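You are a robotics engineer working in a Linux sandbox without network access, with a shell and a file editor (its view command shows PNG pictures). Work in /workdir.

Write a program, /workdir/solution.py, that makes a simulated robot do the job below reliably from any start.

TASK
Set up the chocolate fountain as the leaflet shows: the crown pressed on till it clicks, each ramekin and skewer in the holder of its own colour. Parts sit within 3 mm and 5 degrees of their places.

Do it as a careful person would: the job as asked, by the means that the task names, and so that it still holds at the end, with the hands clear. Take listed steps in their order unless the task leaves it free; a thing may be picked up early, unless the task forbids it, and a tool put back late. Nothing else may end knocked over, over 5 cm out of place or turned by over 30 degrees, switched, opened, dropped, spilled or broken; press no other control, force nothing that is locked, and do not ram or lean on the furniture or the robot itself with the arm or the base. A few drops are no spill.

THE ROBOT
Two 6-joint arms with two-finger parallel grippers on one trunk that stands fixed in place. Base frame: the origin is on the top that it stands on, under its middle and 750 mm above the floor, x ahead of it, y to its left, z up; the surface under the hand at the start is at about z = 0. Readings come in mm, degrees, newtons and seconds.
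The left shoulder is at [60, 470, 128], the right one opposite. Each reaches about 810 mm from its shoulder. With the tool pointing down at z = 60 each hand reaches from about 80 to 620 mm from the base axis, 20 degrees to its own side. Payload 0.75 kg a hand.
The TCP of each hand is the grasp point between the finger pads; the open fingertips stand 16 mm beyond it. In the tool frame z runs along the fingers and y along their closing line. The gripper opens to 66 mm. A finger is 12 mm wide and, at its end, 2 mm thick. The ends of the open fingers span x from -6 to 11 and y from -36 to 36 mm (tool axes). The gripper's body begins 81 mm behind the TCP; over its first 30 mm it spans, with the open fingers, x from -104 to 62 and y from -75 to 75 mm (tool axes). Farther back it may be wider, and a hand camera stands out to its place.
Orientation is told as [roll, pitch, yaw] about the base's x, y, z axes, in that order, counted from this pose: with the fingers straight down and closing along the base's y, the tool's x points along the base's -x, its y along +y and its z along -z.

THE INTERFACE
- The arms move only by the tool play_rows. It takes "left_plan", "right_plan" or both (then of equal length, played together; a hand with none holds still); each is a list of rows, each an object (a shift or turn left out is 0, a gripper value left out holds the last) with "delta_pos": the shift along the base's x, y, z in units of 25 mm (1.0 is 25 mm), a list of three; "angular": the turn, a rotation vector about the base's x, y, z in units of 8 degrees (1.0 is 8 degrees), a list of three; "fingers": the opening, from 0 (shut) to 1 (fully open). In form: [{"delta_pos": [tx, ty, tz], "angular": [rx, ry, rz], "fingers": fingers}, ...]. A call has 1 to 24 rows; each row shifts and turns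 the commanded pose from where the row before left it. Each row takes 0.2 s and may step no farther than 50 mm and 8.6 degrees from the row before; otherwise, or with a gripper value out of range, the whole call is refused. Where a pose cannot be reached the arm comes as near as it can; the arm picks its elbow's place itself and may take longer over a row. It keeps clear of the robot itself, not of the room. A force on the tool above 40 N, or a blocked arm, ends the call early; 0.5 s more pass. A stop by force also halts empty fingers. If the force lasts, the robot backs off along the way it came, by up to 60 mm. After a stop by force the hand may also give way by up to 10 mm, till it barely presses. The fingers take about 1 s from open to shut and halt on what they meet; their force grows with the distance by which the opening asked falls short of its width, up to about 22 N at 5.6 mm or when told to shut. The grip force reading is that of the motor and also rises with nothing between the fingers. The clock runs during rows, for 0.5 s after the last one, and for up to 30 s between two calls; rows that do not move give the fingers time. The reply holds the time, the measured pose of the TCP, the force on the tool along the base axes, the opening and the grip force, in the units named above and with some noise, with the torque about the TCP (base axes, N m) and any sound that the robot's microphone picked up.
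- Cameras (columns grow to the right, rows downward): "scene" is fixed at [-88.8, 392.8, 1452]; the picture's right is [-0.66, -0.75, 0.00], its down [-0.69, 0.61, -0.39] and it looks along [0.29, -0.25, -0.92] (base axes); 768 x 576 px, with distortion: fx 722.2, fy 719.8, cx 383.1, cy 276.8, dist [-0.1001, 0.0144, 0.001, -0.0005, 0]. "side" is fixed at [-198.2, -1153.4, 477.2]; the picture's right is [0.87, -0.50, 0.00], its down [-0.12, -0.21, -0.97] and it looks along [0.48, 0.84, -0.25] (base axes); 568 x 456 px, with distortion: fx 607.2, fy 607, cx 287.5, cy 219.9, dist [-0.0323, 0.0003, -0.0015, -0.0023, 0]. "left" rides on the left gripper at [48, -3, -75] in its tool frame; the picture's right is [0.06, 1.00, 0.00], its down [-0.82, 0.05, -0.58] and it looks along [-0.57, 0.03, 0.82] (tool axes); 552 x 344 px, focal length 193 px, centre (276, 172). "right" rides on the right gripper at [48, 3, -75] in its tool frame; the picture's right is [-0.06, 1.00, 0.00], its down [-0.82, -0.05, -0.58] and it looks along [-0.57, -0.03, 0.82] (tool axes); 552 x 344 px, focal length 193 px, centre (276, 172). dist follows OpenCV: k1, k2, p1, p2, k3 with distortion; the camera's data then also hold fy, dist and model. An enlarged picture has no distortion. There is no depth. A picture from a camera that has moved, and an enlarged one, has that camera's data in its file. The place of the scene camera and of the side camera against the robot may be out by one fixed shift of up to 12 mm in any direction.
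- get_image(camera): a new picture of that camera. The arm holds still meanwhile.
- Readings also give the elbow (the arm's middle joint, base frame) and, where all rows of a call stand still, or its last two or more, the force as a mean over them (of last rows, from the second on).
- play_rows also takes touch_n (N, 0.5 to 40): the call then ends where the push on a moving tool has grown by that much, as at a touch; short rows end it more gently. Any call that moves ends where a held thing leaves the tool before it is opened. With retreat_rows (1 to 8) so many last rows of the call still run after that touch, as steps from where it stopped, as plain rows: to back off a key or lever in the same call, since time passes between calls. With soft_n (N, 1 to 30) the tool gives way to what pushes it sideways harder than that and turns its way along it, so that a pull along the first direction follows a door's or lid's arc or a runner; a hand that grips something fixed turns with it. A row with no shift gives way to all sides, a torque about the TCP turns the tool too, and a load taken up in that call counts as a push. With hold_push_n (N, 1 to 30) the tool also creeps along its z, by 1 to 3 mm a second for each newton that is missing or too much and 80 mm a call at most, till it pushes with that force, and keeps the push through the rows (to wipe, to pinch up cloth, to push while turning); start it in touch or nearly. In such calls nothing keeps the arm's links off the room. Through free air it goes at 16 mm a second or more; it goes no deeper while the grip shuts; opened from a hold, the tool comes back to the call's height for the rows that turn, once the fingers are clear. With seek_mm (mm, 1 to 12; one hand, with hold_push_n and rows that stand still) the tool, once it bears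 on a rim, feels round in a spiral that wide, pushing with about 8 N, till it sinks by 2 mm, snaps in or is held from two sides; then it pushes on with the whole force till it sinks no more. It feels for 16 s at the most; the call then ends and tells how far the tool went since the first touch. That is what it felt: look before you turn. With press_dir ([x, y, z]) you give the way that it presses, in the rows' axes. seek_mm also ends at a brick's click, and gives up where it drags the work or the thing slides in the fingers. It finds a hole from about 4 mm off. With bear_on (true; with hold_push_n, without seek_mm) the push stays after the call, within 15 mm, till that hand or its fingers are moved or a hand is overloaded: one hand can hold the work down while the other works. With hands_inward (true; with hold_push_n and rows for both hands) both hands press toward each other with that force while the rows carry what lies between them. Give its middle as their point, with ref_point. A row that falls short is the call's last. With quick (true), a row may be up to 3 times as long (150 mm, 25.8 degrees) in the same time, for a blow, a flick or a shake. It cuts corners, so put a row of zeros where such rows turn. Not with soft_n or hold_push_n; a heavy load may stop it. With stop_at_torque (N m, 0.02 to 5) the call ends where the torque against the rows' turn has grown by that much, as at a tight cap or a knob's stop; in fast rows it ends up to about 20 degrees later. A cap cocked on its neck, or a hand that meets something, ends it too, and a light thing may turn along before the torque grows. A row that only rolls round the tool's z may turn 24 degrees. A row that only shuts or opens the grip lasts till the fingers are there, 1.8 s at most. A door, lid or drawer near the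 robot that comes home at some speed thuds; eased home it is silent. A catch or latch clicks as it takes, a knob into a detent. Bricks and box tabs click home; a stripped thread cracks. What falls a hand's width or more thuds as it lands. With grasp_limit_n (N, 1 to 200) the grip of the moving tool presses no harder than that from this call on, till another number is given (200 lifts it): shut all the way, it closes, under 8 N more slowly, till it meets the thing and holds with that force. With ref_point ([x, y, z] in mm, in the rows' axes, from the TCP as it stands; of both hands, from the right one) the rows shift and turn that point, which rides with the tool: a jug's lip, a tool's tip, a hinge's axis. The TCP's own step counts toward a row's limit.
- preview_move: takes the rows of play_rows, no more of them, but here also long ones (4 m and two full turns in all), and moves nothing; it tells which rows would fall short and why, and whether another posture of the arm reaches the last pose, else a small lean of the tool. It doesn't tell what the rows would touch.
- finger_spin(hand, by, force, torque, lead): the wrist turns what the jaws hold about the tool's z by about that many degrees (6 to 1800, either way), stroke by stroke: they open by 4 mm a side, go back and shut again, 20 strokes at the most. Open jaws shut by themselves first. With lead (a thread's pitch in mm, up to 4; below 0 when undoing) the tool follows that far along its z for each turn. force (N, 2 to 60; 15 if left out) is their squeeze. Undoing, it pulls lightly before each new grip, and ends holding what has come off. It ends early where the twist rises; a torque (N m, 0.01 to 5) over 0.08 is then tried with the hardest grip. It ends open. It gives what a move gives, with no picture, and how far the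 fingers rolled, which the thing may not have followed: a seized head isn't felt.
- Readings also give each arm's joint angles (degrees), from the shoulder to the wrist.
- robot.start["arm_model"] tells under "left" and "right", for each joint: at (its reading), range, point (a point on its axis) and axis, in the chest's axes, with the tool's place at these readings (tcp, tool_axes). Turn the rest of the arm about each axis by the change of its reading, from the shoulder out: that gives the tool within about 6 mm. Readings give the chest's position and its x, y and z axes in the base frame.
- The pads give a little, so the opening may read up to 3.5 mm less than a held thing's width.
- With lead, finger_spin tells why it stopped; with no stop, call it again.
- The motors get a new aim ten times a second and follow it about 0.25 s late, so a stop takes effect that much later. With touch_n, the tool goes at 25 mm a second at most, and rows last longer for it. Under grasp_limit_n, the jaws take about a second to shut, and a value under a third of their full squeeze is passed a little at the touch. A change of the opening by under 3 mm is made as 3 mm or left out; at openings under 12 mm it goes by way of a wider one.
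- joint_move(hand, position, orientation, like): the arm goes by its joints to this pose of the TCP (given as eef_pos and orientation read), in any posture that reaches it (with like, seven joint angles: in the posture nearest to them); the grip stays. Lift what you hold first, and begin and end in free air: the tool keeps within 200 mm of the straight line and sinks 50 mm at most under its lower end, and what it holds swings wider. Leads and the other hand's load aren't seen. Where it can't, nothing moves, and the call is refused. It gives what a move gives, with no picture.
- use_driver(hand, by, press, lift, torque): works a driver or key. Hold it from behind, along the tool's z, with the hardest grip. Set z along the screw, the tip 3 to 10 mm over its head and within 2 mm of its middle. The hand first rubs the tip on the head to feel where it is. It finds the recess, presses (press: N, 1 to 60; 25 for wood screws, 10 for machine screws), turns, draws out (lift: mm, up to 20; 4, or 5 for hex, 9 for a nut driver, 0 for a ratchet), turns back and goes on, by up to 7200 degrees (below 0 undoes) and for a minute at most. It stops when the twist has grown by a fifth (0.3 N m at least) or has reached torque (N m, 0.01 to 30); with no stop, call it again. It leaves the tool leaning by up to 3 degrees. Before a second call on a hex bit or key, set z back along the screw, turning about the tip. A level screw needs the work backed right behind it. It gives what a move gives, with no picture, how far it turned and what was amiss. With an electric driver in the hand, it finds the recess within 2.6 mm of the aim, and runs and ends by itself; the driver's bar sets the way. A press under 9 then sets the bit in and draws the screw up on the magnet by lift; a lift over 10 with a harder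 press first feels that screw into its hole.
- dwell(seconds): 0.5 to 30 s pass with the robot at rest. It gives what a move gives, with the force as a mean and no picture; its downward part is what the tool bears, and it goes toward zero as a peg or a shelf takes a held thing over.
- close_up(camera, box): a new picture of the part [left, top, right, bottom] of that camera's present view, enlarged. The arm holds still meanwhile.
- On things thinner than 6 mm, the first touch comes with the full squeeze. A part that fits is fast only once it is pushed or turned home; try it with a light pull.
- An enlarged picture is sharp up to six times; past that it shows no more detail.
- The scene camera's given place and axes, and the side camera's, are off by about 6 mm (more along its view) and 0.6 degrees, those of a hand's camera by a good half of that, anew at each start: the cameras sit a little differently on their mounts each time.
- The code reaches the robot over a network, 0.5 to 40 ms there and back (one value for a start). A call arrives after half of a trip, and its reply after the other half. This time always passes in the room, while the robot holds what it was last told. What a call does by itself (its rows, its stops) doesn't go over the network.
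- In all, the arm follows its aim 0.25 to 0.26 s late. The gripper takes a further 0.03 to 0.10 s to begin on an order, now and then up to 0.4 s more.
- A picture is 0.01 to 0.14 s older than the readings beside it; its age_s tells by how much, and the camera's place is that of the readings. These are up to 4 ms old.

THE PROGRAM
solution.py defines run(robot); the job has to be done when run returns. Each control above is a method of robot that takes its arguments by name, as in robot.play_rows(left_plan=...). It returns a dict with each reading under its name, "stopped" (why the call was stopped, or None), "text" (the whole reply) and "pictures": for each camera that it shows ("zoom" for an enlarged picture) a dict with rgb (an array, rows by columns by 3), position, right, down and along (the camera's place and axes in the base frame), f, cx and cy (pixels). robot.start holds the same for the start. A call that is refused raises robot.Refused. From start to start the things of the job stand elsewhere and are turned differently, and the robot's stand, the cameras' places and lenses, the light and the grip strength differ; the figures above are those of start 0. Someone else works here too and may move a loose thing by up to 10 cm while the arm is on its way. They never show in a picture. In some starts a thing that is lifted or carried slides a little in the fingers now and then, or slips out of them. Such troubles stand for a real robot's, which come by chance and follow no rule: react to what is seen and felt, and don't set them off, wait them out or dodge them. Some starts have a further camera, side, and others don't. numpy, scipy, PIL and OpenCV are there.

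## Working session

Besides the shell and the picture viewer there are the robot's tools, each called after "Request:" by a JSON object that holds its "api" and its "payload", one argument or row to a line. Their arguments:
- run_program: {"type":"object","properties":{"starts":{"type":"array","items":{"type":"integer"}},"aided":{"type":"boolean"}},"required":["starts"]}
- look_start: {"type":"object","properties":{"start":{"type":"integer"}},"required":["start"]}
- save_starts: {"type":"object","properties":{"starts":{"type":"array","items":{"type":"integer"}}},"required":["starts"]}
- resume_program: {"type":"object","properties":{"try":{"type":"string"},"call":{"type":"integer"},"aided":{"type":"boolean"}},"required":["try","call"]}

Start 0 reads:
time: 0.0
left_eef_pos: [286.6, 29.3, 252.0]
left_orientation: [0.9, 0.5, -0.3]
left_ft_force: [1.0, -0.7, 0.7]
left_torque: [0.07, 0.03, 0.01]
left_opening: 66.1
left_grasp_force: 0.1
left_joint angles: [62.8, 35.1, 0.0, 32.9, 0.1, 113.0, 62.4]
left_elbow: [161.0, 273.1, 339.1]
right_eef_pos: [294.1, -297.9, 341.0]
right_orientation: [-0.5, 0.6, 0.0]
right_ft_force: [0.4, 0.5, 0.3]
right_torque: [0.0, -0.02, -0.02]
right_opening: 66.1
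right_grasp_force: 0.1
right_joint angles: [36.3, -8.8, 0.0, 77.8, 0.0, 111.7, 36.3]
right_elbow: [71.2, -461.9, 434.1]
chest position: [-0.0, -0.1, 128.0]
chest axes: [[1.0, 0.0, 0.0], [0.0, 1.0, 0.0], [0.0, 0.0, 1.0]]
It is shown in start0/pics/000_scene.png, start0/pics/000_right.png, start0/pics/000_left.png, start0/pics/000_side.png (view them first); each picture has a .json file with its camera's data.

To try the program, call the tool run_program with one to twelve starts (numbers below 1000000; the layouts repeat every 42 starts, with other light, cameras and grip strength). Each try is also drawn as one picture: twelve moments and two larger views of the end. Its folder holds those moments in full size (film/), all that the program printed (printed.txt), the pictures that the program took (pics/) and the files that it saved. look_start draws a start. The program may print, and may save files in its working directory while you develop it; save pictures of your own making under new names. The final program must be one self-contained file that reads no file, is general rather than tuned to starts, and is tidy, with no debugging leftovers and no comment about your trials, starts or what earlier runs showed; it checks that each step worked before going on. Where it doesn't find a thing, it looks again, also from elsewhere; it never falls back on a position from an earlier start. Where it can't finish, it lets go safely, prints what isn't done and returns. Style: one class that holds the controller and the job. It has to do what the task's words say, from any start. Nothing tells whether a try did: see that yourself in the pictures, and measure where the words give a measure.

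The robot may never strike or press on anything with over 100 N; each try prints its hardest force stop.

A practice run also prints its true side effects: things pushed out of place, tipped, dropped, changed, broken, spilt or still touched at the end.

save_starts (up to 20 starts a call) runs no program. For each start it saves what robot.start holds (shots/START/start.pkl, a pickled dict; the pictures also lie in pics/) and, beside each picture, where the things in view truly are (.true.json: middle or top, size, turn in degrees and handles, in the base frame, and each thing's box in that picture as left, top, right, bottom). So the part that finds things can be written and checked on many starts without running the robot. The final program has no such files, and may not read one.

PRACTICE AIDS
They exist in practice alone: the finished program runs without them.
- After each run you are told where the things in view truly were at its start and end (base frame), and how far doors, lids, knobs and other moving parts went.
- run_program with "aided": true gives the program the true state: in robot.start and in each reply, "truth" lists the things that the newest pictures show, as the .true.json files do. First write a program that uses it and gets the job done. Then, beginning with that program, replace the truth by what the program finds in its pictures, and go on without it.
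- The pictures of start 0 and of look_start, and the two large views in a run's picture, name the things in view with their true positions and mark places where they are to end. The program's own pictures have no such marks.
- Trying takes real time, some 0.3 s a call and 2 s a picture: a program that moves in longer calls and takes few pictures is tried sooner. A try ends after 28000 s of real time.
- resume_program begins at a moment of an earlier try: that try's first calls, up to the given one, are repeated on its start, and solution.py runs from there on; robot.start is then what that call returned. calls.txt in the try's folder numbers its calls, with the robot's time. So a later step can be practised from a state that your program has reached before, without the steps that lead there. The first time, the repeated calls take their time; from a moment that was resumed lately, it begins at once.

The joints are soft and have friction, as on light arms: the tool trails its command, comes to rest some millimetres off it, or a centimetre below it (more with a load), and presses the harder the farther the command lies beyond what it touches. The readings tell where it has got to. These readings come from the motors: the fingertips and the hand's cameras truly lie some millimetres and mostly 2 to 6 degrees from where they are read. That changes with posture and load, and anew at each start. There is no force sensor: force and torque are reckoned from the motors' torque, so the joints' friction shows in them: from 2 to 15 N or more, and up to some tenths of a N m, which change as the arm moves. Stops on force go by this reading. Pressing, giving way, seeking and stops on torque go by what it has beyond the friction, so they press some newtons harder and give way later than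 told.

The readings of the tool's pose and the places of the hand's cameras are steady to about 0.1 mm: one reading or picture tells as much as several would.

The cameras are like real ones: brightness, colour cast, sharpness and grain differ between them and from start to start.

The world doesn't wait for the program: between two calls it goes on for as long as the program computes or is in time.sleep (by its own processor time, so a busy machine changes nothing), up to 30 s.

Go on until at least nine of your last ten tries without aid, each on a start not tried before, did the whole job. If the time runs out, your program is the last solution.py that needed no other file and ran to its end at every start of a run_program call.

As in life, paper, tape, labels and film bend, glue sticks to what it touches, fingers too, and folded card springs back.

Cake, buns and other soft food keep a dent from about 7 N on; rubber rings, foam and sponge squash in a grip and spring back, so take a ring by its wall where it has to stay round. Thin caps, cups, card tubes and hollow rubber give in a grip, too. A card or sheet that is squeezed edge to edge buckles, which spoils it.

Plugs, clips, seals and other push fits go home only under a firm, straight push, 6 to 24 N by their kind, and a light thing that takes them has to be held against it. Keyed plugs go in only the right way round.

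```bash
cd /workdir; ls -laR . | head -50; for f in start0/pics/*.json; do echo $f; cat $f; echo; done; nproc; free -g; python3 -c "import numpy, scipy, cv2, PIL, sys; print(sys.version, numpy.__version__, scipy.__version__, cv2.__version__, PIL.__version__)"
```

```text
.:
total 16
drwxr-xr-x  4 agent agent 4096 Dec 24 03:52 .
drwxr-xr-x 22 root  root  4096 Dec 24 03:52 ..
drwxr-xr-x  2 agent agent 4096 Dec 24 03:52 pics
drwxr-xr-x  3 agent agent 4096 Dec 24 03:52 start0

./pics:
total 8
drwxr-xr-x 2 agent agent 4096 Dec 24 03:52 .
drwxr-xr-x 4 agent agent 4096 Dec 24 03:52 ..

./start0:
total 12
drwxr-xr-x 3 agent agent 4096 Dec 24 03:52 .
drwxr-xr-x 4 agent agent 4096 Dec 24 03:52 ..
drwxr-xr-x 2 agent agent 4096 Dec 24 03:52 pics

./start0/pics:
total 1656
drwxr-xr-x 2 agent agent   4096 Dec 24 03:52 .
drwxr-xr-x 3 agent agent   4096 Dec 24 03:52 ..
-rw-r--r-- 1 agent agent    194 Jan  1  1970 000_left.json
-rw-r--r-- 1 agent agent 267619 Jan  1  1970 000_left.png
-rw-r--r-- 1 agent agent    198 Jan  1  1970 000_right.json
-rw-r--r-- 1 agent agent 308402 Jan  1  1970 000_right.png
-rw-r--r-- 1 agent agent    274 Jan  1  1970 000_scene.json
-rw-r--r-- 1 agent agent 655518 Jan  1  1970 000_scene.png
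-rw-r--r-- 1 agent agent    277 Jan  1  1970 000_side.json
-rw-r--r-- 1 agent agent 427337 Jan  1  1970 000_side.png
start0/pics/000_left.json
{"position": [238.0, 24.4, 326.3], "right": [-0.0548, 0.9984, 0.0157], "down": [0.8217, 0.0363, 0.5687], "along": [0.5672, 0.0441, -0.8224], "f": 193.2, "cx": 276.0, "cy": 172.0, "age_s": 0.044}
start0/pics/000_right.json
{"position": [246.9, -295.0, 415.7], "right": [0.0592, 0.9982, -0.0088], "down": [0.8227, -0.0437, 0.5668], "along": [0.5653, -0.0408, -0.8239], "f": 193.2, "cx": 276.0, "cy": 172.0, "age_s": 0.031}
start0/pics/000_scene.json
{"position": [-88.8, 392.8, 1452.0], "right": [-0.6588, -0.7523, 0.0], "down": [-0.6939, 0.6077, -0.3863], "along": [0.2906, -0.2545, -0.9224], "f": 722.2, "cx": 383.1, "cy": 276.8, "fy": 719.8, "dist": [-0.1001, 0.0144, 0.001, -0.0005, 0], "model": "radial", "age_s": 0.04}
start0/pics/000_side.json
{"position": [-198.2, -1153.4, 477.2], "right": [0.8659, -0.5003, 0.0], "down": [-0.123, -0.2129, -0.9693], "along": [0.4849, 0.8393, -0.2458], "f": 607.2, "cx": 287.5, "cy": 219.9, "fy": 607.0, "dist": [-0.0323, 0.0003, -0.0015, -0.0023, 0], "model": "radial", "age_s": 0.024}
2
               total        used        free      shared  buff/cache   available
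Mem:               3           0           3           0           0           3
Swap:              0           0           0
3.13.15 (main, Aug  5 2026, 12:25:43) [GCC 15.3.0] 2.3.5 1.16.1 4.12.0 12.3.0
```

View /workdir/start0/pics/000_scene.png

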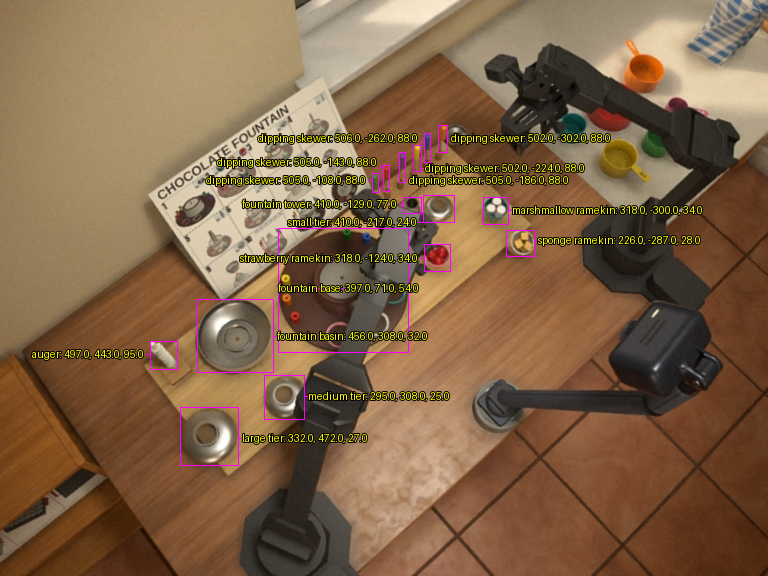

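View /workdir/start0/pics/000_right.png

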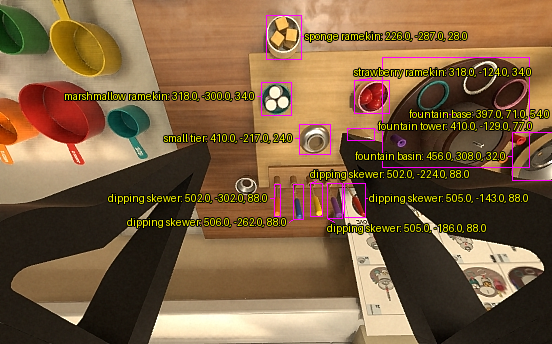

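View /workdir/start0/pics/000_left.png

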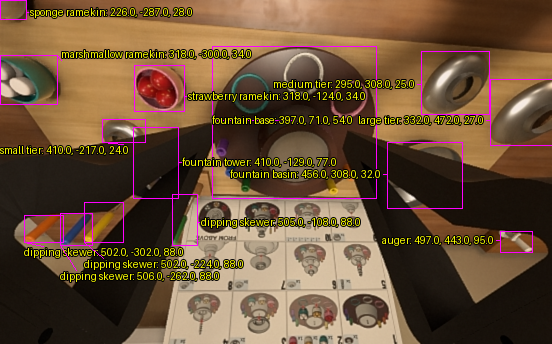

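View /workdir/start0/pics/000_side.png

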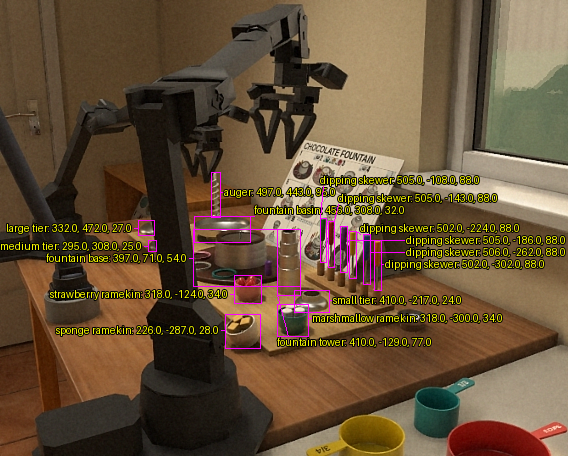

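Request:
{"api": "save_starts", "payload": {
  "starts": [0,1,2,3,4,5,6,7,8,9,10,11,12,13,14,15,16,17,18,19]
}}

```text
shots/0: start.pkl, pics/000_scene.true.json, pics/000_right.true.json, pics/000_left.true.json, pics/000_side.true.json
shots/1: start.pkl, pics/000_scene.true.json, pics/000_right.true.json, pics/000_left.true.json, pics/000_side.true.json
shots/2: start.pkl, pics/000_scene.true.json, pics/000_right.true.json, pics/000_left.true.json, pics/000_side.true.json
shots/3: start.pkl, pics/000_scene.true.json, pics/000_right.true.json, pics/000_left.true.json, pics/000_side.true.json
shots/4: start.pkl, pics/000_scene.true.json, pics/000_right.true.json, pics/000_left.true.json, pics/000_side.true.json
shots/5: start.pkl, pics/000_scene.true.json, pics/000_right.true.json, pics/000_left.true.json, pics/000_side.true.json
shots/6: start.pkl, pics/000_scene.true.json, pics/000_right.true.json, pics/000_left.true.json, pics/000_side.true.json
shots/7: start.pkl, pics/000_scene.true.json, pics/000_right.true.json, pics/000_left.true.json, pics/000_side.true.json
shots/8: start.pkl, pics/000_scene.true.json, pics/000_right.true.json, pics/000_left.true.json, pics/000_side.true.json
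shots/9: start.pkl, pics/000_scene.true.json, pics/000_right.true.json, pics/000_left.true.json, pics/000_side.true.json
shots/10: start.pkl, pics/000_scene.true.json, pics/000_right.true.json, pics/000_left.true.json, pics/000_side.true.json
shots/11: start.pkl, pics/000_scene.true.json, pics/000_right.true.json, pics/000_left.true.json, pics/000_side.true.json
shots/12: start.pkl, pics/000_scene.true.json, pics/000_right.true.json, pics/000_left.true.json, pics/000_side.true.json
shots/13: start.pkl, pics/000_scene.true.json, pics/000_right.true.json, pics/000_left.true.json, pics/000_side.true.json
shots/14: start.pkl, pics/000_scene.true.json, pics/000_right.true.json, pics/000_left.true.json, pics/000_side.true.json
shots/15: start.pkl, pics/000_scene.true.json, pics/000_right.true.json, pics/000_left.true.json, pics/000_side.true.json
shots/16: start.pkl, pics/000_scene.true.json, pics/000_right.true.json, pics/000_left.true.json, pics/000_side.true.json
shots/17: start.pkl, pics/000_scene.true.json, pics/000_right.true.json, pics/000_left.true.json, pics/000_side.true.json
shots/18: start.pkl, pics/000_scene.true.json, pics/000_right.true.json, pics/000_left.true.json, pics/000_side.true.json
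shots/19: start.pkl, pics/000_scene.true.json, pics/000_right.true.json, pics/000_left.true.json, pics/000_side.true.json
```

```bash
cd /workdir; ls shots/0 shots/0/pics; cat shots/0/pics/000_scene.true.json; echo; python3 -c "
import pickle
d=pickle.load(open('shots/0/start.pkl','rb'))
for k,v in d.items():
    if k=='pictures':
        for c,p in v.items():
            print(c,{a:(b.shape if hasattr(b,'shape') else b) for a,b in p.items()})
    else: print(k,repr(v))
"
```

```text
shots/0:
pics
start.pkl

shots/0/pics:
000_left.json
000_left.png
000_left.true.json
000_right.json
000_right.png
000_right.true.json
000_scene.json
000_scene.png
000_scene.true.json
000_side.json
000_side.png
000_side.true.json
{"time_s": 0.0, "things": [{"name": "fountain base", "centre": [397.0, 71.0, 54.0], "size": [276.0, 276.0, 84.0], "yaw": -90.0, "tilt": 0, "foot_top_z": [12.0, 96.0], "box": [278, 228, 408, 352]}, {"name": "fountain basin", "centre": [456.0, 308.0, 32.0], "size": [152.0, 152.0, 40.0], "yaw": -90.0, "tilt": 0, "foot_top_z": [12.0, 52.0], "box": [197, 299, 273, 372]}, {"name": "auger", "centre": [497.0, 443.0, 95.0], "size": [21.0, 21.0, 142.0], "yaw": -90.0, "tilt": 0, "foot_top_z": [24.0, 166.0], "box": [150, 341, 177, 369]}, {"name": "fountain tower", "centre": [410.0, -129.0, 77.0], "size": [48.0, 48.0, 130.0], "yaw": -90.0, "tilt": 0, "foot_top_z": [12.0, 142.0], "box": [403, 197, 421, 213]}, {"name": "large tier", "centre": [332.0, 472.0, 27.0], "size": [114.0, 111.0, 29.0], "yaw": 159.0, "tilt": 0, "foot_top_z": [12.0, 41.0], "box": [180, 407, 238, 465]}, {"name": "medium tier", "centre": [295.0, 308.0, 25.0], "size": [90.0, 88.0, 26.0], "yaw": -147.0, "tilt": 0, "foot_top_z": [12.0, 38.0], "box": [264, 375, 304, 419]}, {"name": "small tier", "centre": [410.0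, -217.0, 24.0], "size": [68.0, 66.0, 24.0], "yaw": -90.0, "tilt": 0, "foot_top_z": [12.0, 36.0], "box": [423, 195, 454, 222]}, {"name": "strawberry ramekin", "centre": [318.0, -124.0, 34.0], "size": [54.0, 54.0, 43.0], "yaw": -90.0, "tilt": 0, "foot_top_z": [12.0, 55.0], "box": [424, 244, 450, 271]}, {"name": "sponge ramekin", "centre": [226.0, -287.0, 28.0], "size": [54.0, 54.0, 43.0], "yaw": 33.0, "tilt": 22, "foot_top_z": [-6.0, 62.0], "box": [506, 230, 534, 256]}, {"name": "marshmallow ramekin", "centre": [318.0, -300.0, 34.0], "size": [54.0, 54.0, 43.0], "yaw": -90.0, "tilt": 0, "foot_top_z": [12.0, 55.0], "box": [483, 197, 508, 224]}, {"name": "dipping skewer", "centre": [505.0, -143.0, 88.0], "size": [12.0, 12.0, 128.0], "yaw": -90.0, "tilt": 2, "foot_top_z": [24.0, 152.0], "box": [383, 165, 389, 191]}, {"name": "dipping skewer", "centre": [502.0, -302.0, 88.0], "size": [12.0, 12.0, 128.0], "yaw": -90.0, "tilt": 2, "foot_top_z": [24.0, 152.0], "box": [438, 125, 447, 152]}, {"name": "dipping skewer", "centre": [502.0, -224.0, 88.0], "size": [12.0, 12.0, 128.0], "yaw": -90.0, "tilt": 2, "foot_top_z": [24.0, 152.0], "box": [413, 145, 421, 171]}, {"name": "dipping skewer", "centre": [505.0, -108.0, 88.0], "size": [12.0, 12.0, 128.0], "yaw": -90.0, "tilt": 2, "foot_top_z": [24.0, 152.0], "box": [372, 173, 378, 192]}, {"name": "dipping skewer", "centre": [506.0, -262.0, 88.0], "size": [12.0, 12.0, 128.0], "yaw": -90.0, "tilt": 2, "foot_top_z": [24.0, 152.0], "box": [424, 133, 430, 162]}, {"name": "dipping skewer", "centre": [505.0, -186.0, 88.0], "size": [12.0, 12.0, 128.0], "yaw": -90.0, "tilt": 2, "foot_top_z": [24.0, 152.0], "box": [399, 152, 405, 182]}]}
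stopped None
text 'time: 0.0\nleft_eef_pos: [286.6, 29.3, 252.0]\nleft_orientation: [0.9, 0.5, -0.3]\nleft_ft_force: [1.0, -0.7, 0.7]\nleft_torque: [0.07, 0.03, 0.01]\nleft_opening: 66.1\nleft_grasp_force: 0.1\nleft_joint angles: [62.8, 35.1, 0.0, 32.9, 0.1, 113.0, 62.4]\nleft_elbow: [161.0, 273.1, 339.1]\nright_eef_pos: [294.1, -297.9, 341.0]\nright_orientation: [-0.5, 0.6, 0.0]\nright_ft_force: [0.4, 0.5, 0.3]\nright_torque: [0.0, -0.02, -0.02]\nright_opening: 66.1\nright_grasp_force: 0.1\nright_joint angles: [36.3, -8.8, 0.0, 77.8, 0.0, 111.7, 36.3]\nright_elbow: [71.2, -461.9, 434.1]\nchest position: [-0.0, -0.1, 128.0]\nchest axes: [[1.0, 0.0, 0.0], [0.0, 1.0, 0.0], [0.0, 0.0, 1.0]]'
time 0.0
left_eef_pos [286.6, 29.3, 252.0]
left_orientation [0.9, 0.5, -0.3]
left_ft_force [1.0, -0.7, 0.7]
left_torque [0.07, 0.03, 0.01]
left_opening 66.1
left_grasp_force 0.1
left_joint angles [62.8, 35.1, 0.0, 32.9, 0.1, 113.0, 62.4]
left_elbow [161.0, 273.1, 339.1]
right_eef_pos [294.1, -297.9, 341.0]
right_orientation [-0.5, 0.6, 0.0]
right_ft_force [0.4, 0.5, 0.3]
right_torque [0.0, -0.02, -0.02]
right_opening 66.1
right_grasp_force 0.1
right_joint angles [36.3, -8.8, 0.0, 77.8, 0.0, 111.7, 36.3]
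right_elbow [71.2, -461.9, 434.1]
chest position [-0.0, -0.1, 128.0]
chest axes [[1.0, 0.0, 0.0], [0.0, 1.0, 0.0], [0.0, 0.0, 1.0]]
scene {'position': (3,), 'right': (3,), 'down': (3,), 'along': (3,), 'f': 722.2, 'cx': 383.1, 'cy': 276.8, 'fy': 719.8, 'dist': (5,), 'model': 'radial', 'age_s': 0.04, 'rgb': (576, 768, 3)}
right {'position': (3,), 'right': (3,), 'down': (3,), 'along': (3,), 'f': 193.2, 'cx': 276.0, 'cy': 172.0, 'age_s': 0.031, 'rgb': (344, 552, 3)}
left {'position': (3,), 'right': (3,), 'down': (3,), 'along': (3,), 'f': 193.2, 'cx': 276.0, 'cy': 172.0, 'age_s': 0.044, 'rgb': (344, 552, 3)}
side {'position': (3,), 'right': (3,), 'down': (3,), 'along': (3,), 'f': 607.2, 'cx': 287.5, 'cy': 219.9, 'fy': 607.0, 'dist': (5,), 'model': 'radial', 'age_s': 0.024, 'rgb': (456, 568, 3)}
arm_model {'left': {'at': [62.77, 35.06, 0.0, 32.95, 0.06, 113.0, 62.43], 'range': [[-175.0, 175.0], [-104.0, 70.0], [0.0, 0.0], [2.0, 178.0], [-175.0, 175.0], [-105.0, 126.0], [-175.0, 175.0]], 'point': [[60.0, 470.0, -48.0], [60.0, 470.0, 0.0], [60.0, 470.0, 0.0], [161.2, 273.4, 211.4], [246.0, 108.5, 286.3], [288.5, 26.1, 323.7], [287.5, 27.7, 219.0]], 'axis': [[0.0, 0.0, -1.0], [0.8892, 0.4576, 0.0], [0.0, 0.0, 0.0], [0.8892, 0.4576, 0.0], [-0.4243, 0.8245, -0.3744], [0.8894, 0.4572, -0.001], [0.009, -0.0152, 0.9998]], 'slides': [False, False, False, False, False, False, False], 'tcp': [286.7, 29.1, 124.0], 'tool_axes': [[-1.0, 0.0055, 0.0083], [0.0057, 0.9999, 0.0151], [-0.0082, 0.0152, -0.9999]]}, 'right': {'at': [36.34, -8.76, 0.0, 77.84, -0.01, 111.72, 36.28], 'range': [[-175.0, 175.0], [-104.0, 70.0], [0.0, 0.0], [2.0, 178.0], [-175.0, 175.0], [-105.0, 126.0], [-175.0, 175.0]], 'point': [[60.0, -470.0, -48.0], [60.0, -470.0, 0.0], [60.0, -470.0, 0.0], [70.6, -462.2, 305.6], [221.1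, -351.5, 377.0], [296.3, -296.1, 412.7], [295.2, -297.0, 308.0]], 'axis': [[0.0, 0.0, 1.0], [-0.5926, 0.8055, 0.0], [0.0, 0.0, 0.0], [-0.5926, 0.8055, 0.0], [0.7524, 0.5536, 0.357], [-0.5926, 0.8055, -0.0002], [-0.0112, -0.0084, -0.9999]], 'slides': [False, False, False, False, False, False, False], 'tcp': [294.2, -297.8, 213.0], 'tool_axes': [[-0.9999, -0.0003, 0.0104], [-0.0003, 1.0, -0.0084], [-0.0104, -0.0084, -0.9999]]}}
```

Request:
{"api": "save_starts", "payload": {
  "starts": [20,21,22,23,24,25,26,27,28,29,30,31,32,33,34,35,36,37,38,39]
}}

```text
shots/20: start.pkl, pics/000_scene.true.json, pics/000_right.true.json, pics/000_left.true.json, pics/000_side.true.json
shots/21: start.pkl, pics/000_scene.true.json, pics/000_right.true.json, pics/000_left.true.json, pics/000_side.true.json
shots/22: start.pkl, pics/000_scene.true.json, pics/000_right.true.json, pics/000_left.true.json, pics/000_side.true.json
shots/23: start.pkl, pics/000_scene.true.json, pics/000_right.true.json, pics/000_left.true.json, pics/000_side.true.json
shots/24: start.pkl, pics/000_scene.true.json, pics/000_right.true.json, pics/000_left.true.json, pics/000_side.true.json
shots/25: start.pkl, pics/000_scene.true.json, pics/000_right.true.json, pics/000_left.true.json, pics/000_side.true.json
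shots/26: start.pkl, pics/000_scene.true.json, pics/000_right.true.json, pics/000_left.true.json, pics/000_side.true.json
shots/27: start.pkl, pics/000_scene.true.json, pics/000_right.true.json, pics/000_left.true.json, pics/000_side.true.json
shots/28: start.pkl, pics/000_scene.true.json, pics/000_right.true.json, pics/000_left.true.json, pics/000_side.true.json
shots/29: start.pkl, pics/000_scene.true.json, pics/000_right.true.json, pics/000_left.true.json, pics/000_side.true.json
shots/30: start.pkl, pics/000_scene.true.json, pics/000_right.true.json, pics/000_left.true.json, pics/000_side.true.json
shots/31: start.pkl, pics/000_scene.true.json, pics/000_right.true.json, pics/000_left.true.json, pics/000_side.true.json
shots/32: start.pkl, pics/000_scene.true.json, pics/000_right.true.json, pics/000_left.true.json, pics/000_side.true.json
shots/33: start.pkl, pics/000_scene.true.json, pics/000_right.true.json, pics/000_left.true.json, pics/000_side.true.json
shots/34: start.pkl, pics/000_scene.true.json, pics/000_right.true.json, pics/000_left.true.json, pics/000_side.true.json
shots/35: start.pkl, pics/000_scene.true.json, pics/000_right.true.json, pics/000_left.true.json, pics/000_side.true.json
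shots/36: start.pkl, pics/000_scene.true.json, pics/000_right.true.json, pics/000_left.true.json, pics/000_side.true.json
shots/37: start.pkl, pics/000_scene.true.json, pics/000_right.true.json, pics/000_left.true.json, pics/000_side.true.json
shots/38: start.pkl, pics/000_scene.true.json, pics/000_right.true.json, pics/000_left.true.json, pics/000_side.true.json
shots/39: start.pkl, pics/000_scene.true.json, pics/000_right.true.json, pics/000_left.true.json, pics/000_side.true.json
```

Request:
{"api": "save_starts", "payload": {
  "starts": [40,41,42,43]
}}

```text
shots/40: start.pkl, pics/000_scene.true.json, pics/000_right.true.json, pics/000_left.true.json, pics/000_side.true.json
shots/41: start.pkl, pics/000_scene.true.json, pics/000_right.true.json, pics/000_left.true.json, pics/000_side.true.json
shots/42: start.pkl, pics/000_scene.true.json, pics/000_right.true.json, pics/000_left.true.json, pics/000_side.true.json
shots/43: start.pkl, pics/000_scene.true.json, pics/000_right.true.json, pics/000_left.true.json, pics/000_side.true.json
```

```bash
cd /workdir; python3 -c "
import pickle,json,glob,os
for s in range(44):
    if not os.path.exists(f'shots/{s}/start.pkl'): continue
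    d=pickle.load(open(f'shots/{s}/start.pkl','rb'))
    T={}
    for f in glob.glob(f'shots/{s}/pics/*.true.json'):
        for t in json.load(open(f))['things']:
            T[(t['name'],tuple(t['centre']))]=t
    print('START',s,list(d['pictures']),d['left_eef_pos'],d['right_eef_pos'],d['arm_model']['left']['point'][1],d['chest position'], d['pictures']['scene']['position'])
    if s<8:
      for k in sorted(T): t=T[k]; print('   ',t['name'],t['centre'],t['size'],t['yaw'],t['tilt'],t['foot_top_z'],[x for x in t if x not in ('name','centre','size','yaw','tilt','foot_top_z','box')])
"
```

```text
START 0 ['scene', 'right', 'left', 'side'] [286.6, 29.3, 252.0] [294.1, -297.9, 341.0] [60.0, 470.0, 0.0] [-0.0, -0.1, 128.0] [ -88.8  392.8 1452. ]
    auger [497.0, 443.0, 95.0] [21.0, 21.0, 142.0] -90.0 0 [24.0, 166.0] []
    dipping skewer [502.0, -302.0, 88.0] [12.0, 12.0, 128.0] -90.0 2 [24.0, 152.0] []
    dipping skewer [502.0, -224.0, 88.0] [12.0, 12.0, 128.0] -90.0 2 [24.0, 152.0] []
    dipping skewer [505.0, -186.0, 88.0] [12.0, 12.0, 128.0] -90.0 2 [24.0, 152.0] []
    dipping skewer [505.0, -143.0, 88.0] [12.0, 12.0, 128.0] -90.0 2 [24.0, 152.0] []
    dipping skewer [505.0, -108.0, 88.0] [12.0, 12.0, 128.0] -90.0 2 [24.0, 152.0] []
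    dipping skewer [506.0, -262.0, 88.0] [12.0, 12.0, 128.0] -90.0 2 [24.0, 152.0] []
    fountain base [397.0, 71.0, 54.0] [276.0, 276.0, 84.0] -90.0 0 [12.0, 96.0] []
    fountain basin [456.0, 308.0, 32.0] [152.0, 152.0, 40.0] -90.0 0 [12.0, 52.0] []
    fountain tower [410.0, -129.0, 77.0] [48.0, 48.0, 130.0] -90.0 0 [12.0, 142.0] []
    large tier [332.0, 472.0, 27.0] [114.0, 111.0, 29.0] 159.0 0 [12.0, 41.0] []
    marshmallow ramekin [318.0, -300.0, 34.0] [54.0, 54.0, 43.0] -90.0 0 [12.0, 55.0] []
    medium tier [295.0, 308.0, 25.0] [90.0, 88.0, 26.0] -147.0 0 [12.0, 38.0] []
    small tier [410.0, -217.0, 24.0] [68.0, 66.0, 24.0] -90.0 0 [12.0, 36.0] []
    sponge ramekin [226.0, -287.0, 28.0] [54.0, 54.0, 43.0] 33.0 22 [-6.0, 62.0] []
    strawberry ramekin [318.0, -124.0, 34.0] [54.0, 54.0, 43.0] -90.0 0 [12.0, 55.0] []
START 1 ['scene', 'right', 'left', 'side'] [287.1, 22.9, 252.7] [315.8, -350.7, 275.2] [60.0, 470.0, 0.0] [-0.0, -0.2, 128.0] [   3.5  -80.9 1137.6]
    auger [447.0, 443.0, 95.0] [21.0, 21.0, 142.0] -90.0 0 [24.0, 166.0] []
    dipping skewer [452.0, -302.0, 88.0] [12.0, 12.0, 128.0] -90.0 2 [24.0, 152.0] []
    dipping skewer [452.0, -224.0, 88.0] [12.0, 12.0, 128.0] -90.0 2 [24.0, 152.0] []
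    dipping skewer [455.0, -186.0, 88.0] [12.0, 12.0, 128.0] -90.0 2 [24.0, 152.0] []
    dipping skewer [455.0, -144.0, 88.0] [12.0, 12.0, 128.0] -90.0 2 [24.0, 152.0] []
    dipping skewer [455.0, -108.0, 88.0] [12.0, 12.0, 128.0] -90.0 2 [24.0, 152.0] []
    dipping skewer [456.0, -262.0, 88.0] [12.0, 12.0, 128.0] -90.0 2 [24.0, 152.0] []
    fountain base [347.0, 71.0, 54.0] [276.0, 276.0, 84.0] -90.0 0 [12.0, 96.0] []
    fountain basin [406.0, 308.0, 32.0] [152.0, 152.0, 40.0] -90.0 0 [12.0, 52.0] []
    fountain tower [316.0, -127.0, 77.0] [48.0, 48.0, 130.0] 89.0 0 [12.0, 142.0] []
    large tier [305.0, 482.0, 27.0] [114.0, 111.0, 29.0] -173.0 0 [12.0, 41.0] []
    marshmallow ramekin [268.0, -300.0, 34.0] [54.0, 54.0, 43.0] -90.0 0 [12.0, 55.0] []
    medium tier [240.0, 334.0, 25.0] [90.0, 88.0, 26.0] 140.0 0 [12.0, 38.0] []
    small tier [345.0, -217.0, 24.0] [68.0, 66.0, 24.0] 1.0 0 [12.0, 36.0] []
    sponge ramekin [177.0, -352.0, 28.0] [54.0, 54.0, 43.0] -164.0 24 [-4.0, 61.0] []
    strawberry ramekin [177.0, -259.0, 28.0] [54.0, 54.0, 43.0] -11.0 23 [-4.0, 60.0] []
START 2 ['scene', 'right', 'left', 'side'] [287.4, 25.5, 252.8] [299.6, -291.3, 310.2] [60.0, 470.0, 0.0] [0.0, -0.1, 127.9] [-126.2  -13.6 1080.6]
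    auger [447.0, 443.0, 95.0] [21.0, 21.0, 142.0] -90.0 0 [24.0, 166.0] []
    dipping skewer [452.0, -302.0, 88.0] [12.0, 12.0, 128.0] -90.0 2 [24.0, 152.0] []
    dipping skewer [452.0, -224.0, 88.0] [12.0, 12.0, 128.0] -90.0 2 [24.0, 152.0] []
    dipping skewer [455.0, -186.0, 88.0] [12.0, 12.0, 128.0] -90.0 2 [24.0, 152.0] []
    dipping skewer [455.0, -143.0, 88.0] [12.0, 12.0, 128.0] -90.0 2 [24.0, 152.0] []
    dipping skewer [455.0, -108.0, 88.0] [12.0, 12.0, 128.0] -90.0 2 [24.0, 152.0] []
    dipping skewer [456.0, -261.0, 88.0] [12.0, 12.0, 128.0] -90.0 2 [24.0, 152.0] []
    fountain base [347.0, 71.0, 54.0] [276.0, 276.0, 84.0] -90.0 0 [12.0, 96.0] []
    fountain basin [406.0, 308.0, 32.0] [152.0, 152.0, 40.0] -90.0 0 [12.0, 52.0] []
    fountain tower [313.0, -135.0, 77.0] [48.0, 48.0, 130.0] -124.0 0 [12.0, 142.0] []
    large tier [287.0, 480.0, 27.0] [114.0, 111.0, 29.0] -126.0 0 [12.0, 41.0] []
    marshmallow ramekin [204.0, -294.0, 34.0] [54.0, 54.0, 43.0] 154.0 0 [12.0, 55.0] []
    medium tier [266.0, 295.0, 25.0] [90.0, 88.0, 26.0] -99.0 0 [12.0, 38.0] []
    small tier [356.0, -252.0, 24.0] [68.0, 66.0, 24.0] 92.0 0 [12.0, 36.0] []
    sponge ramekin [268.0, -212.0, 34.0] [54.0, 54.0, 43.0] -90.0 0 [12.0, 55.0] []
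    strawberry ramekin [161.0, -205.0, 27.0] [54.0, 54.0, 43.0] -120.0 69 [-15.0, 70.0] []
START 3 ['scene', 'right', 'left', 'side'] [300.5, 470.1, 325.0] [275.8, -314.2, 341.5] [60.0, 470.0, 0.0] [0.1, 0.0, 127.9] [  18.1  201.3 1166.9]
    auger [497.0, 343.0, 95.0] [21.0, 21.0, 142.0] -90.0 0 [24.0, 166.0] []
    dipping skewer [502.0, -402.0, 88.0] [12.0, 12.0, 128.0] -90.0 2 [24.0, 152.0] []
    dipping skewer [502.0, -324.0, 88.0] [12.0, 12.0, 128.0] -90.0 2 [24.0, 152.0] []
    dipping skewer [505.0, -286.0, 88.0] [12.0, 12.0, 128.0] -90.0 2 [24.0, 152.0] []
    dipping skewer [505.0, -243.0, 88.0] [12.0, 12.0, 128.0] -90.0 2 [24.0, 152.0] []
    dipping skewer [505.0, -208.0, 88.0] [12.0, 12.0, 128.0] -90.0 2 [24.0, 152.0] []
    dipping skewer [506.0, -361.0, 88.0] [12.0, 12.0, 128.0] -90.0 2 [24.0, 152.0] []
    fountain base [397.0, -29.0, 54.0] [276.0, 276.0, 84.0] -90.0 0 [12.0, 96.0] []
    fountain basin [456.0, 208.0, 32.0] [152.0, 152.0, 40.0] -90.0 0 [12.0, 52.0] []
    fountain tower [419.0, -217.0, 77.0] [48.0, 48.0, 130.0] 108.0 0 [12.0, 142.0] []
    large tier [313.0, 405.0, 24.0] [114.0, 111.0, 29.0] 136.0 10 [-4.0, 53.0] []
    marshmallow ramekin [247.0, -237.0, 34.0] [54.0, 54.0, 43.0] -86.0 0 [12.0, 55.0] []
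    medium tier [305.0, 183.0, 25.0] [90.0, 88.0, 26.0] -90.0 0 [12.0, 38.0] []
    small tier [410.0, -317.0, 24.0] [68.0, 66.0, 24.0] -90.0 0 [12.0, 36.0] []
    sponge ramekin [309.0, -398.0, 34.0] [54.0, 54.0, 43.0] 79.0 0 [12.0, 55.0] []
    strawberry ramekin [337.0, -226.0, 34.0] [54.0, 54.0, 43.0] 120.0 0 [12.0, 55.0] []
START 4 ['scene', 'right', 'left', 'side'] [397.0, 470.8, 299.4] [354.8, -346.3, 305.3] [60.0, 470.0, 0.0] [-0.1, 0.1, 128.0] [   4.5  262.7 1121.1]
    auger [447.0, 393.0, 95.0] [21.0, 21.0, 142.0] -90.0 0 [24.0, 166.0] []
    dipping skewer [452.0, -352.0, 88.0] [12.0, 12.0, 128.0] -90.0 2 [24.0, 152.0] []
    dipping skewer [452.0, -274.0, 88.0] [12.0, 12.0, 128.0] -90.0 2 [24.0, 152.0] []
    dipping skewer [455.0, -236.0, 88.0] [12.0, 12.0, 128.0] -90.0 2 [24.0, 152.0] []
    dipping skewer [455.0, -193.0, 88.0] [12.0, 12.0, 128.0] -90.0 2 [24.0, 152.0] []
    dipping skewer [455.0, -158.0, 88.0] [12.0, 12.0, 128.0] -90.0 2 [24.0, 152.0] []
    dipping skewer [456.0, -312.0, 88.0] [12.0, 12.0, 128.0] -90.0 2 [24.0, 152.0] []
    fountain base [347.0, 21.0, 54.0] [276.0, 276.0, 84.0] -90.0 0 [12.0, 96.0] []
    fountain basin [406.0, 258.0, 32.0] [152.0, 152.0, 40.0] -90.0 0 [12.0, 52.0] []
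    fountain tower [360.0, -179.0, 77.0] [48.0, 48.0, 130.0] -90.0 0 [12.0, 142.0] []
    large tier [318.0, 419.0, 27.0] [114.0, 111.0, 29.0] 11.0 0 [12.0, 41.0] []
    marshmallow ramekin [280.0, -367.0, 34.0] [54.0, 54.0, 43.0] 178.0 0 [12.0, 55.0] []
    medium tier [195.0, 272.0, 25.0] [90.0, 88.0, 26.0] -124.0 0 [12.0, 38.0] []
    small tier [360.0, -267.0, 24.0] [68.0, 66.0, 24.0] -90.0 0 [12.0, 36.0] []
    sponge ramekin [280.0, -277.0, 34.0] [54.0, 54.0, 43.0] 88.0 0 [12.0, 55.0] []
    strawberry ramekin [268.0, -174.0, 34.0] [54.0, 54.0, 43.0] -90.0 0 [12.0, 55.0] []
START 5 ['scene', 'right', 'left', 'side'] [396.8, 469.7, 298.9] [371.5, -385.6, 304.6] [60.0, 470.0, 0.0] [-0.1, 0.0, 127.9] [ 135.1   67.3 1230.1]
    auger [447.0, 443.0, 95.0] [21.0, 21.0, 142.0] -90.0 0 [24.0, 166.0] []
    dipping skewer [452.0, -302.0, 88.0] [12.0, 12.0, 128.0] -90.0 2 [24.0, 152.0] []
    dipping skewer [452.0, -224.0, 88.0] [12.0, 12.0, 128.0] -90.0 2 [24.0, 152.0] []
    dipping skewer [455.0, -186.0, 88.0] [12.0, 12.0, 128.0] -90.0 2 [24.0, 152.0] []
    dipping skewer [455.0, -144.0, 88.0] [12.0, 12.0, 128.0] -90.0 2 [24.0, 152.0] []
    dipping skewer [455.0, -108.0, 88.0] [12.0, 12.0, 128.0] -90.0 2 [24.0, 152.0] []
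    dipping skewer [456.0, -262.0, 88.0] [12.0, 12.0, 128.0] -90.0 2 [24.0, 152.0] []
    fountain base [347.0, 71.0, 54.0] [276.0, 276.0, 84.0] -90.0 0 [12.0, 96.0] []
    fountain basin [406.0, 308.0, 32.0] [152.0, 152.0, 40.0] -90.0 0 [12.0, 52.0] []
    fountain tower [360.0, -129.0, 77.0] [48.0, 48.0, 130.0] -90.0 0 [12.0, 142.0] []
    large tier [224.0, 467.0, 24.0] [114.0, 111.0, 29.0] 80.0 10 [-4.0, 52.0] []
    marshmallow ramekin [149.0, -258.0, 27.0] [54.0, 54.0, 43.0] -84.0 90 [-11.0, 64.0] []
    medium tier [221.0, 293.0, 25.0] [90.0, 88.0, 26.0] 33.0 0 [12.0, 38.0] []
    small tier [482.0, -395.0, 12.0] [68.0, 66.0, 24.0] -152.0 0 [0.0, 24.0] []
    sponge ramekin [177.0, -346.0, 28.0] [54.0, 54.0, 43.0] 151.0 22 [-6.0, 62.0] []
    strawberry ramekin [293.0, -393.0, 27.0] [54.0, 54.0, 43.0] -175.0 90 [-10.0, 65.0] []
START 6 ['scene', 'right', 'left', 'side'] [300.3, 470.1, 325.0] [305.5, -378.4, 333.1] [60.0, 470.0, 0.0] [-0.0, 0.1, 128.0] [  46.8   81.9 1129. ]
    auger [497.0, 393.0, 95.0] [21.0, 21.0, 142.0] -90.0 0 [24.0, 166.0] []
    dipping skewer [502.0, -352.0, 88.0] [12.0, 12.0, 128.0] -90.0 2 [24.0, 152.0] []
    dipping skewer [502.0, -274.0, 88.0] [12.0, 12.0, 128.0] -90.0 2 [24.0, 152.0] []
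    dipping skewer [505.0, -236.0, 88.0] [12.0, 12.0, 128.0] -90.0 2 [24.0, 152.0] []
    dipping skewer [505.0, -193.0, 88.0] [12.0, 12.0, 128.0] -90.0 2 [24.0, 152.0] []
    dipping skewer [505.0, -158.0, 88.0] [12.0, 12.0, 128.0] -90.0 2 [24.0, 152.0] []
    dipping skewer [506.0, -311.0, 88.0] [12.0, 12.0, 128.0] -90.0 2 [24.0, 152.0] []
    fountain base [397.0, 21.0, 54.0] [276.0, 276.0, 84.0] -90.0 0 [12.0, 96.0] []
    fountain basin [456.0, 258.0, 32.0] [152.0, 152.0, 40.0] -90.0 0 [12.0, 52.0] []
    fountain tower [410.0, -179.0, 77.0] [48.0, 48.0, 130.0] -90.0 0 [12.0, 142.0] []
    large tier [299.0, 428.0, 27.0] [114.0, 111.0, 29.0] 23.0 0 [12.0, 41.0] []
    marshmallow ramekin [245.0, -360.0, 34.0] [54.0, 54.0, 43.0] -51.0 0 [12.0, 55.0] []
    medium tier [296.0, 261.0, 25.0] [90.0, 88.0, 26.0] -54.0 0 [12.0, 38.0] []
    small tier [347.0, -299.0, 24.0] [68.0, 66.0, 24.0] 86.0 0 [12.0, 36.0] []
    sponge ramekin [335.0, -173.0, 34.0] [54.0, 54.0, 43.0] 5.0 0 [12.0, 55.0] []
    strawberry ramekin [199.0, -240.0, 27.0] [54.0, 54.0, 43.0] -87.0 90 [-10.0, 65.0] []
START 7 ['scene', 'right', 'left', 'side'] [396.6, 471.0, 289.8] [305.7, -284.7, 296.0] [60.0, 470.0, 0.0] [0.0, -0.1, 127.8] [  59.2  101.2 1174.5]
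    auger [497.0, 393.0, 95.0] [21.0, 21.0, 142.0] -90.0 0 [24.0, 166.0] []
    dipping skewer [502.0, -352.0, 88.0] [12.0, 12.0, 128.0] -90.0 2 [24.0, 152.0] []
    dipping skewer [502.0, -274.0, 88.0] [12.0, 12.0, 128.0] -90.0 2 [24.0, 152.0] []
    dipping skewer [505.0, -236.0, 88.0] [12.0, 12.0, 128.0] -90.0 2 [24.0, 152.0] []
    dipping skewer [505.0, -193.0, 88.0] [12.0, 12.0, 128.0] -90.0 2 [24.0, 152.0] []
    dipping skewer [505.0, -158.0, 88.0] [12.0, 12.0, 128.0] -90.0 2 [24.0, 152.0] []
    dipping skewer [506.0, -311.0, 88.0] [12.0, 12.0, 128.0] -90.0 2 [24.0, 152.0] []
    fountain base [397.0, 21.0, 54.0] [276.0, 276.0, 84.0] -90.0 0 [12.0, 96.0] []
    fountain basin [456.0, 258.0, 32.0] [152.0, 152.0, 40.0] -90.0 0 [12.0, 52.0] []
    fountain tower [410.0, -179.0, 77.0] [48.0, 48.0, 130.0] -90.0 0 [12.0, 142.0] []
    large tier [271.0, 429.0, 23.0] [114.0, 111.0, 29.0] 37.0 9 [0.0, 46.0] []
    marshmallow ramekin [333.0, -358.0, 34.0] [54.0, 54.0, 43.0] -49.0 0 [12.0, 55.0] []
    medium tier [260.0, 239.0, 25.0] [90.0, 88.0, 26.0] 6.0 0 [12.0, 38.0] []
    small tier [410.0, -267.0, 24.0] [68.0, 66.0, 24.0] -90.0 0 [12.0, 36.0] []
    sponge ramekin [227.0, -320.0, 28.0] [54.0, 54.0, 43.0] -61.0 23 [-6.0, 62.0] []
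    strawberry ramekin [225.0, -175.0, 28.0] [54.0, 54.0, 43.0] -112.0 21 [-5.0, 61.0] []
START 8 ['scene', 'right', 'left', 'side'] [287.9, 18.1, 252.7] [400.6, -352.3, 254.4] [60.0, 470.0, 0.0] [-0.0, -0.0, 128.0] [ 281.9   10.2 1164.7]
START 9 ['scene', 'right', 'left', 'side'] [396.7, 471.0, 304.5] [299.0, -291.6, 310.3] [60.0, 470.0, 0.0] [-0.1, 0.0, 128.0] [  79.7   62.1 1185.7]
START 10 ['scene', 'right', 'left', 'side'] [396.5, 470.1, 268.1] [379.1, -386.1, 274.5] [60.0, 470.0, 0.0] [0.1, -0.1, 128.0] [ -33.   325.  1140.7]
START 11 ['scene', 'right', 'left', 'side'] [396.4, 471.3, 273.9] [290.6, -376.8, 279.3] [60.0, 470.0, 0.0] [-0.1, -0.0, 128.0] [   9.2   79.1 1143.1]
START 12 ['scene', 'right', 'left', 'side'] [396.8, 469.0, 302.6] [340.9, -450.7, 307.7] [60.0, 470.0, 0.0] [0.2, 0.1, 128.0] [ 298.5   58.7 1210.7]
START 13 ['scene', 'right', 'left', 'side'] [287.0, 31.8, 252.5] [348.9, -369.9, 255.0] [60.0, 470.0, 0.0] [0.0, 0.0, 128.1] [ -13.3  -28.9 1133.3]
START 14 ['scene', 'right', 'left', 'side'] [300.3, 469.6, 317.4] [355.7, -385.7, 321.7] [60.0, 470.0, 0.0] [0.1, 0.0, 128.0] [  80.6  -42.2 1136. ]
START 15 ['scene', 'right', 'left', 'side'] [347.1, 61.5, 252.7] [360.3, -276.3, 254.0] [60.0, 470.0, 0.0] [0.2, -0.1, 128.0] [ -76.6   82.4 1105.1]
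START 16 ['scene', 'right', 'left', 'side'] [287.0, 28.7, 252.4] [288.6, -204.0, 293.9] [60.0, 470.0, 0.0] [-0.1, 0.1, 127.9] [ -19.6  200.7 1133.7]
START 17 ['scene', 'right', 'left', 'side'] [396.9, 469.8, 303.8] [339.0, -376.5, 308.0] [60.0, 470.0, 0.0] [0.0, 0.0, 128.1] [  -9.1 -285.3 1095.1]
START 18 ['scene', 'right', 'left', 'side'] [300.7, 469.9, 325.1] [303.5, -287.8, 331.3] [60.0, 470.0, 0.0] [0.1, -0.1, 127.9] [-134.7   22.8 1131.2]
START 19 ['scene', 'right', 'left', 'side'] [286.0, 36.1, 252.5] [327.5, -259.8, 288.9] [60.0, 470.0, 0.0] [0.1, -0.2, 128.2] [ 545.6  103.8 1101.8]
START 20 ['scene', 'right', 'left', 'side'] [396.1, 470.9, 248.3] [410.9, -348.5, 253.6] [60.0, 470.0, 0.0] [-0.1, -0.1, 128.1] [   7.     1.2 1149.8]
START 21 ['scene', 'right', 'left', 'side'] [396.0, 469.1, 248.2] [317.7, -312.1, 254.5] [60.0, 470.0, 0.0] [-0.1, 0.1, 127.9] [ 263.5  101.1 1144. ]
START 22 ['scene', 'right', 'left', 'side'] [288.0, 24.3, 251.7] [363.4, -356.3, 282.0] [60.0, 470.0, 0.0] [-0.0, 0.2, 128.0] [ 462.6  144.  1161.1]
START 23 ['scene', 'right', 'left', 'side'] [396.0, 471.0, 249.2] [341.9, -358.9, 255.0] [60.0, 470.0, 0.0] [0.1, -0.1, 128.0] [  38.9   71.2 1156.2]
START 24 ['scene', 'right', 'left', 'side'] [300.4, 470.6, 324.5] [285.4, -305.9, 358.5] [60.0, 470.0, 0.0] [-0.2, -0.0, 128.1] [ -70.8   17.5 1152. ]
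START 25 ['scene', 'right', 'left', 'side'] [300.4, 470.0, 306.3] [303.4, -287.9, 310.4] [60.0, 470.0, 0.0] [-0.2, 0.1, 128.1] [  27.1   66.1 1160.5]
START 26 ['scene', 'right', 'left', 'side'] [396.1, 469.7, 250.0] [377.7, -386.0, 254.8] [60.0, 470.0, 0.0] [0.0, 0.1, 127.9] [ 100.8  -76.3 1111.1]
START 27 ['scene', 'right', 'left', 'side'] [288.5, 14.9, 249.1] [339.5, -300.7, 288.3] [60.0, 470.0, 0.0] [0.1, -0.1, 128.0] [ -55.9  354.8 1432.4]
START 28 ['scene', 'right', 'left', 'side'] [300.5, 469.8, 315.8] [316.0, -274.0, 320.6] [60.0, 470.0, 0.0] [-0.1, 0.0, 128.0] [ -85.7  292.5 1116.2]
START 29 ['scene', 'right', 'left', 'side'] [300.2, 469.8, 311.7] [297.0, -294.8, 315.7] [60.0, 470.0, 0.0] [-0.0, 0.1, 127.8] [-117.8  180.1 1105.8]
START 30 ['scene', 'right', 'left', 'side'] [395.9, 470.5, 249.3] [367.2, -321.5, 254.3] [60.0, 470.0, 0.0] [0.0, -0.1, 128.0] [ -14.6  -66.5 1140.7]
START 31 ['scene', 'right', 'left', 'side'] [287.0, 23.4, 252.2] [311.2, -279.6, 316.2] [60.0, 470.0, 0.0] [-0.0, -0.2, 128.2] [ 101.7   56.  1124.2]
START 32 ['scene', 'right', 'left', 'side'] [300.1, 470.6, 305.6] [309.4, -281.4, 310.2] [60.0, 470.0, 0.0] [0.0, 0.2, 128.1] [ -18.9  187.8 1156.8]
START 33 ['scene', 'right', 'left', 'side'] [396.0, 471.1, 249.9] [358.5, -262.1, 254.0] [60.0, 470.0, 0.0] [-0.0, 0.1, 128.0] [ 329.5  116.7 1197.2]
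START 34 ['scene', 'right', 'left', 'side'] [395.8, 469.0, 249.1] [311.0, -368.9, 254.8] [60.0, 470.0, 0.0] [0.3, -0.0, 128.0] [ -89.8    7.6 1119.8]
START 35 ['scene', 'right', 'left', 'side'] [396.4, 469.8, 273.2] [330.9, -357.5, 278.7] [60.0, 470.0, 0.0] [-0.0, 0.2, 128.1] [ 306.5   83.  1188. ]
START 36 ['scene', 'right', 'left', 'side'] [397.0, 471.1, 290.5] [297.4, -294.3, 295.2] [60.0, 470.0, 0.0] [-0.0, -0.1, 128.0] [ -67.3  288.2 1127. ]
START 37 ['scene', 'right', 'left', 'side'] [395.8, 469.1, 248.8] [418.4, -392.0, 254.3] [60.0, 470.0, 0.0] [-0.2, -0.1, 128.0] [  75.4  -52.2 1147.6]
START 38 ['scene', 'right', 'left', 'side'] [286.7, 31.6, 252.4] [285.2, -306.7, 357.0] [60.0, 470.0, 0.0] [0.0, 0.0, 127.9] [ 356.5   49.3 1208.5]
START 39 ['scene', 'right', 'left', 'side'] [287.6, 19.9, 251.7] [305.3, -286.1, 328.7] [60.0, 470.0, 0.0] [0.0, -0.0, 128.0] [ -56.2  110.9 1127.2]
START 40 ['scene', 'right', 'left', 'side'] [286.6, 35.8, 252.5] [321.1, -266.7, 254.3] [60.0, 470.0, 0.0] [-0.1, 0.1, 128.0] [  12.9  -27.3 1139.2]
START 41 ['scene', 'right', 'left', 'side'] [300.2, 470.5, 317.6] [295.7, -295.6, 322.8] [60.0, 470.0, 0.0] [0.0, 0.0, 128.0] [  64.   220.8 1141.4]
START 42 ['scene', 'right', 'left', 'side'] [395.8, 469.4, 250.0] [326.6, -260.5, 254.1] [60.0, 470.0, 0.0] [0.2, 0.1, 128.0] [   6.1  209.9 1146.1]
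START 43 ['scene', 'right', 'left', 'side'] [287.0, 28.1, 252.4] [281.4, -309.5, 347.5] [60.0, 470.0, 0.0] [0.0, -0.1, 128.1] [ -59.4  -18.2 1125.4]
```

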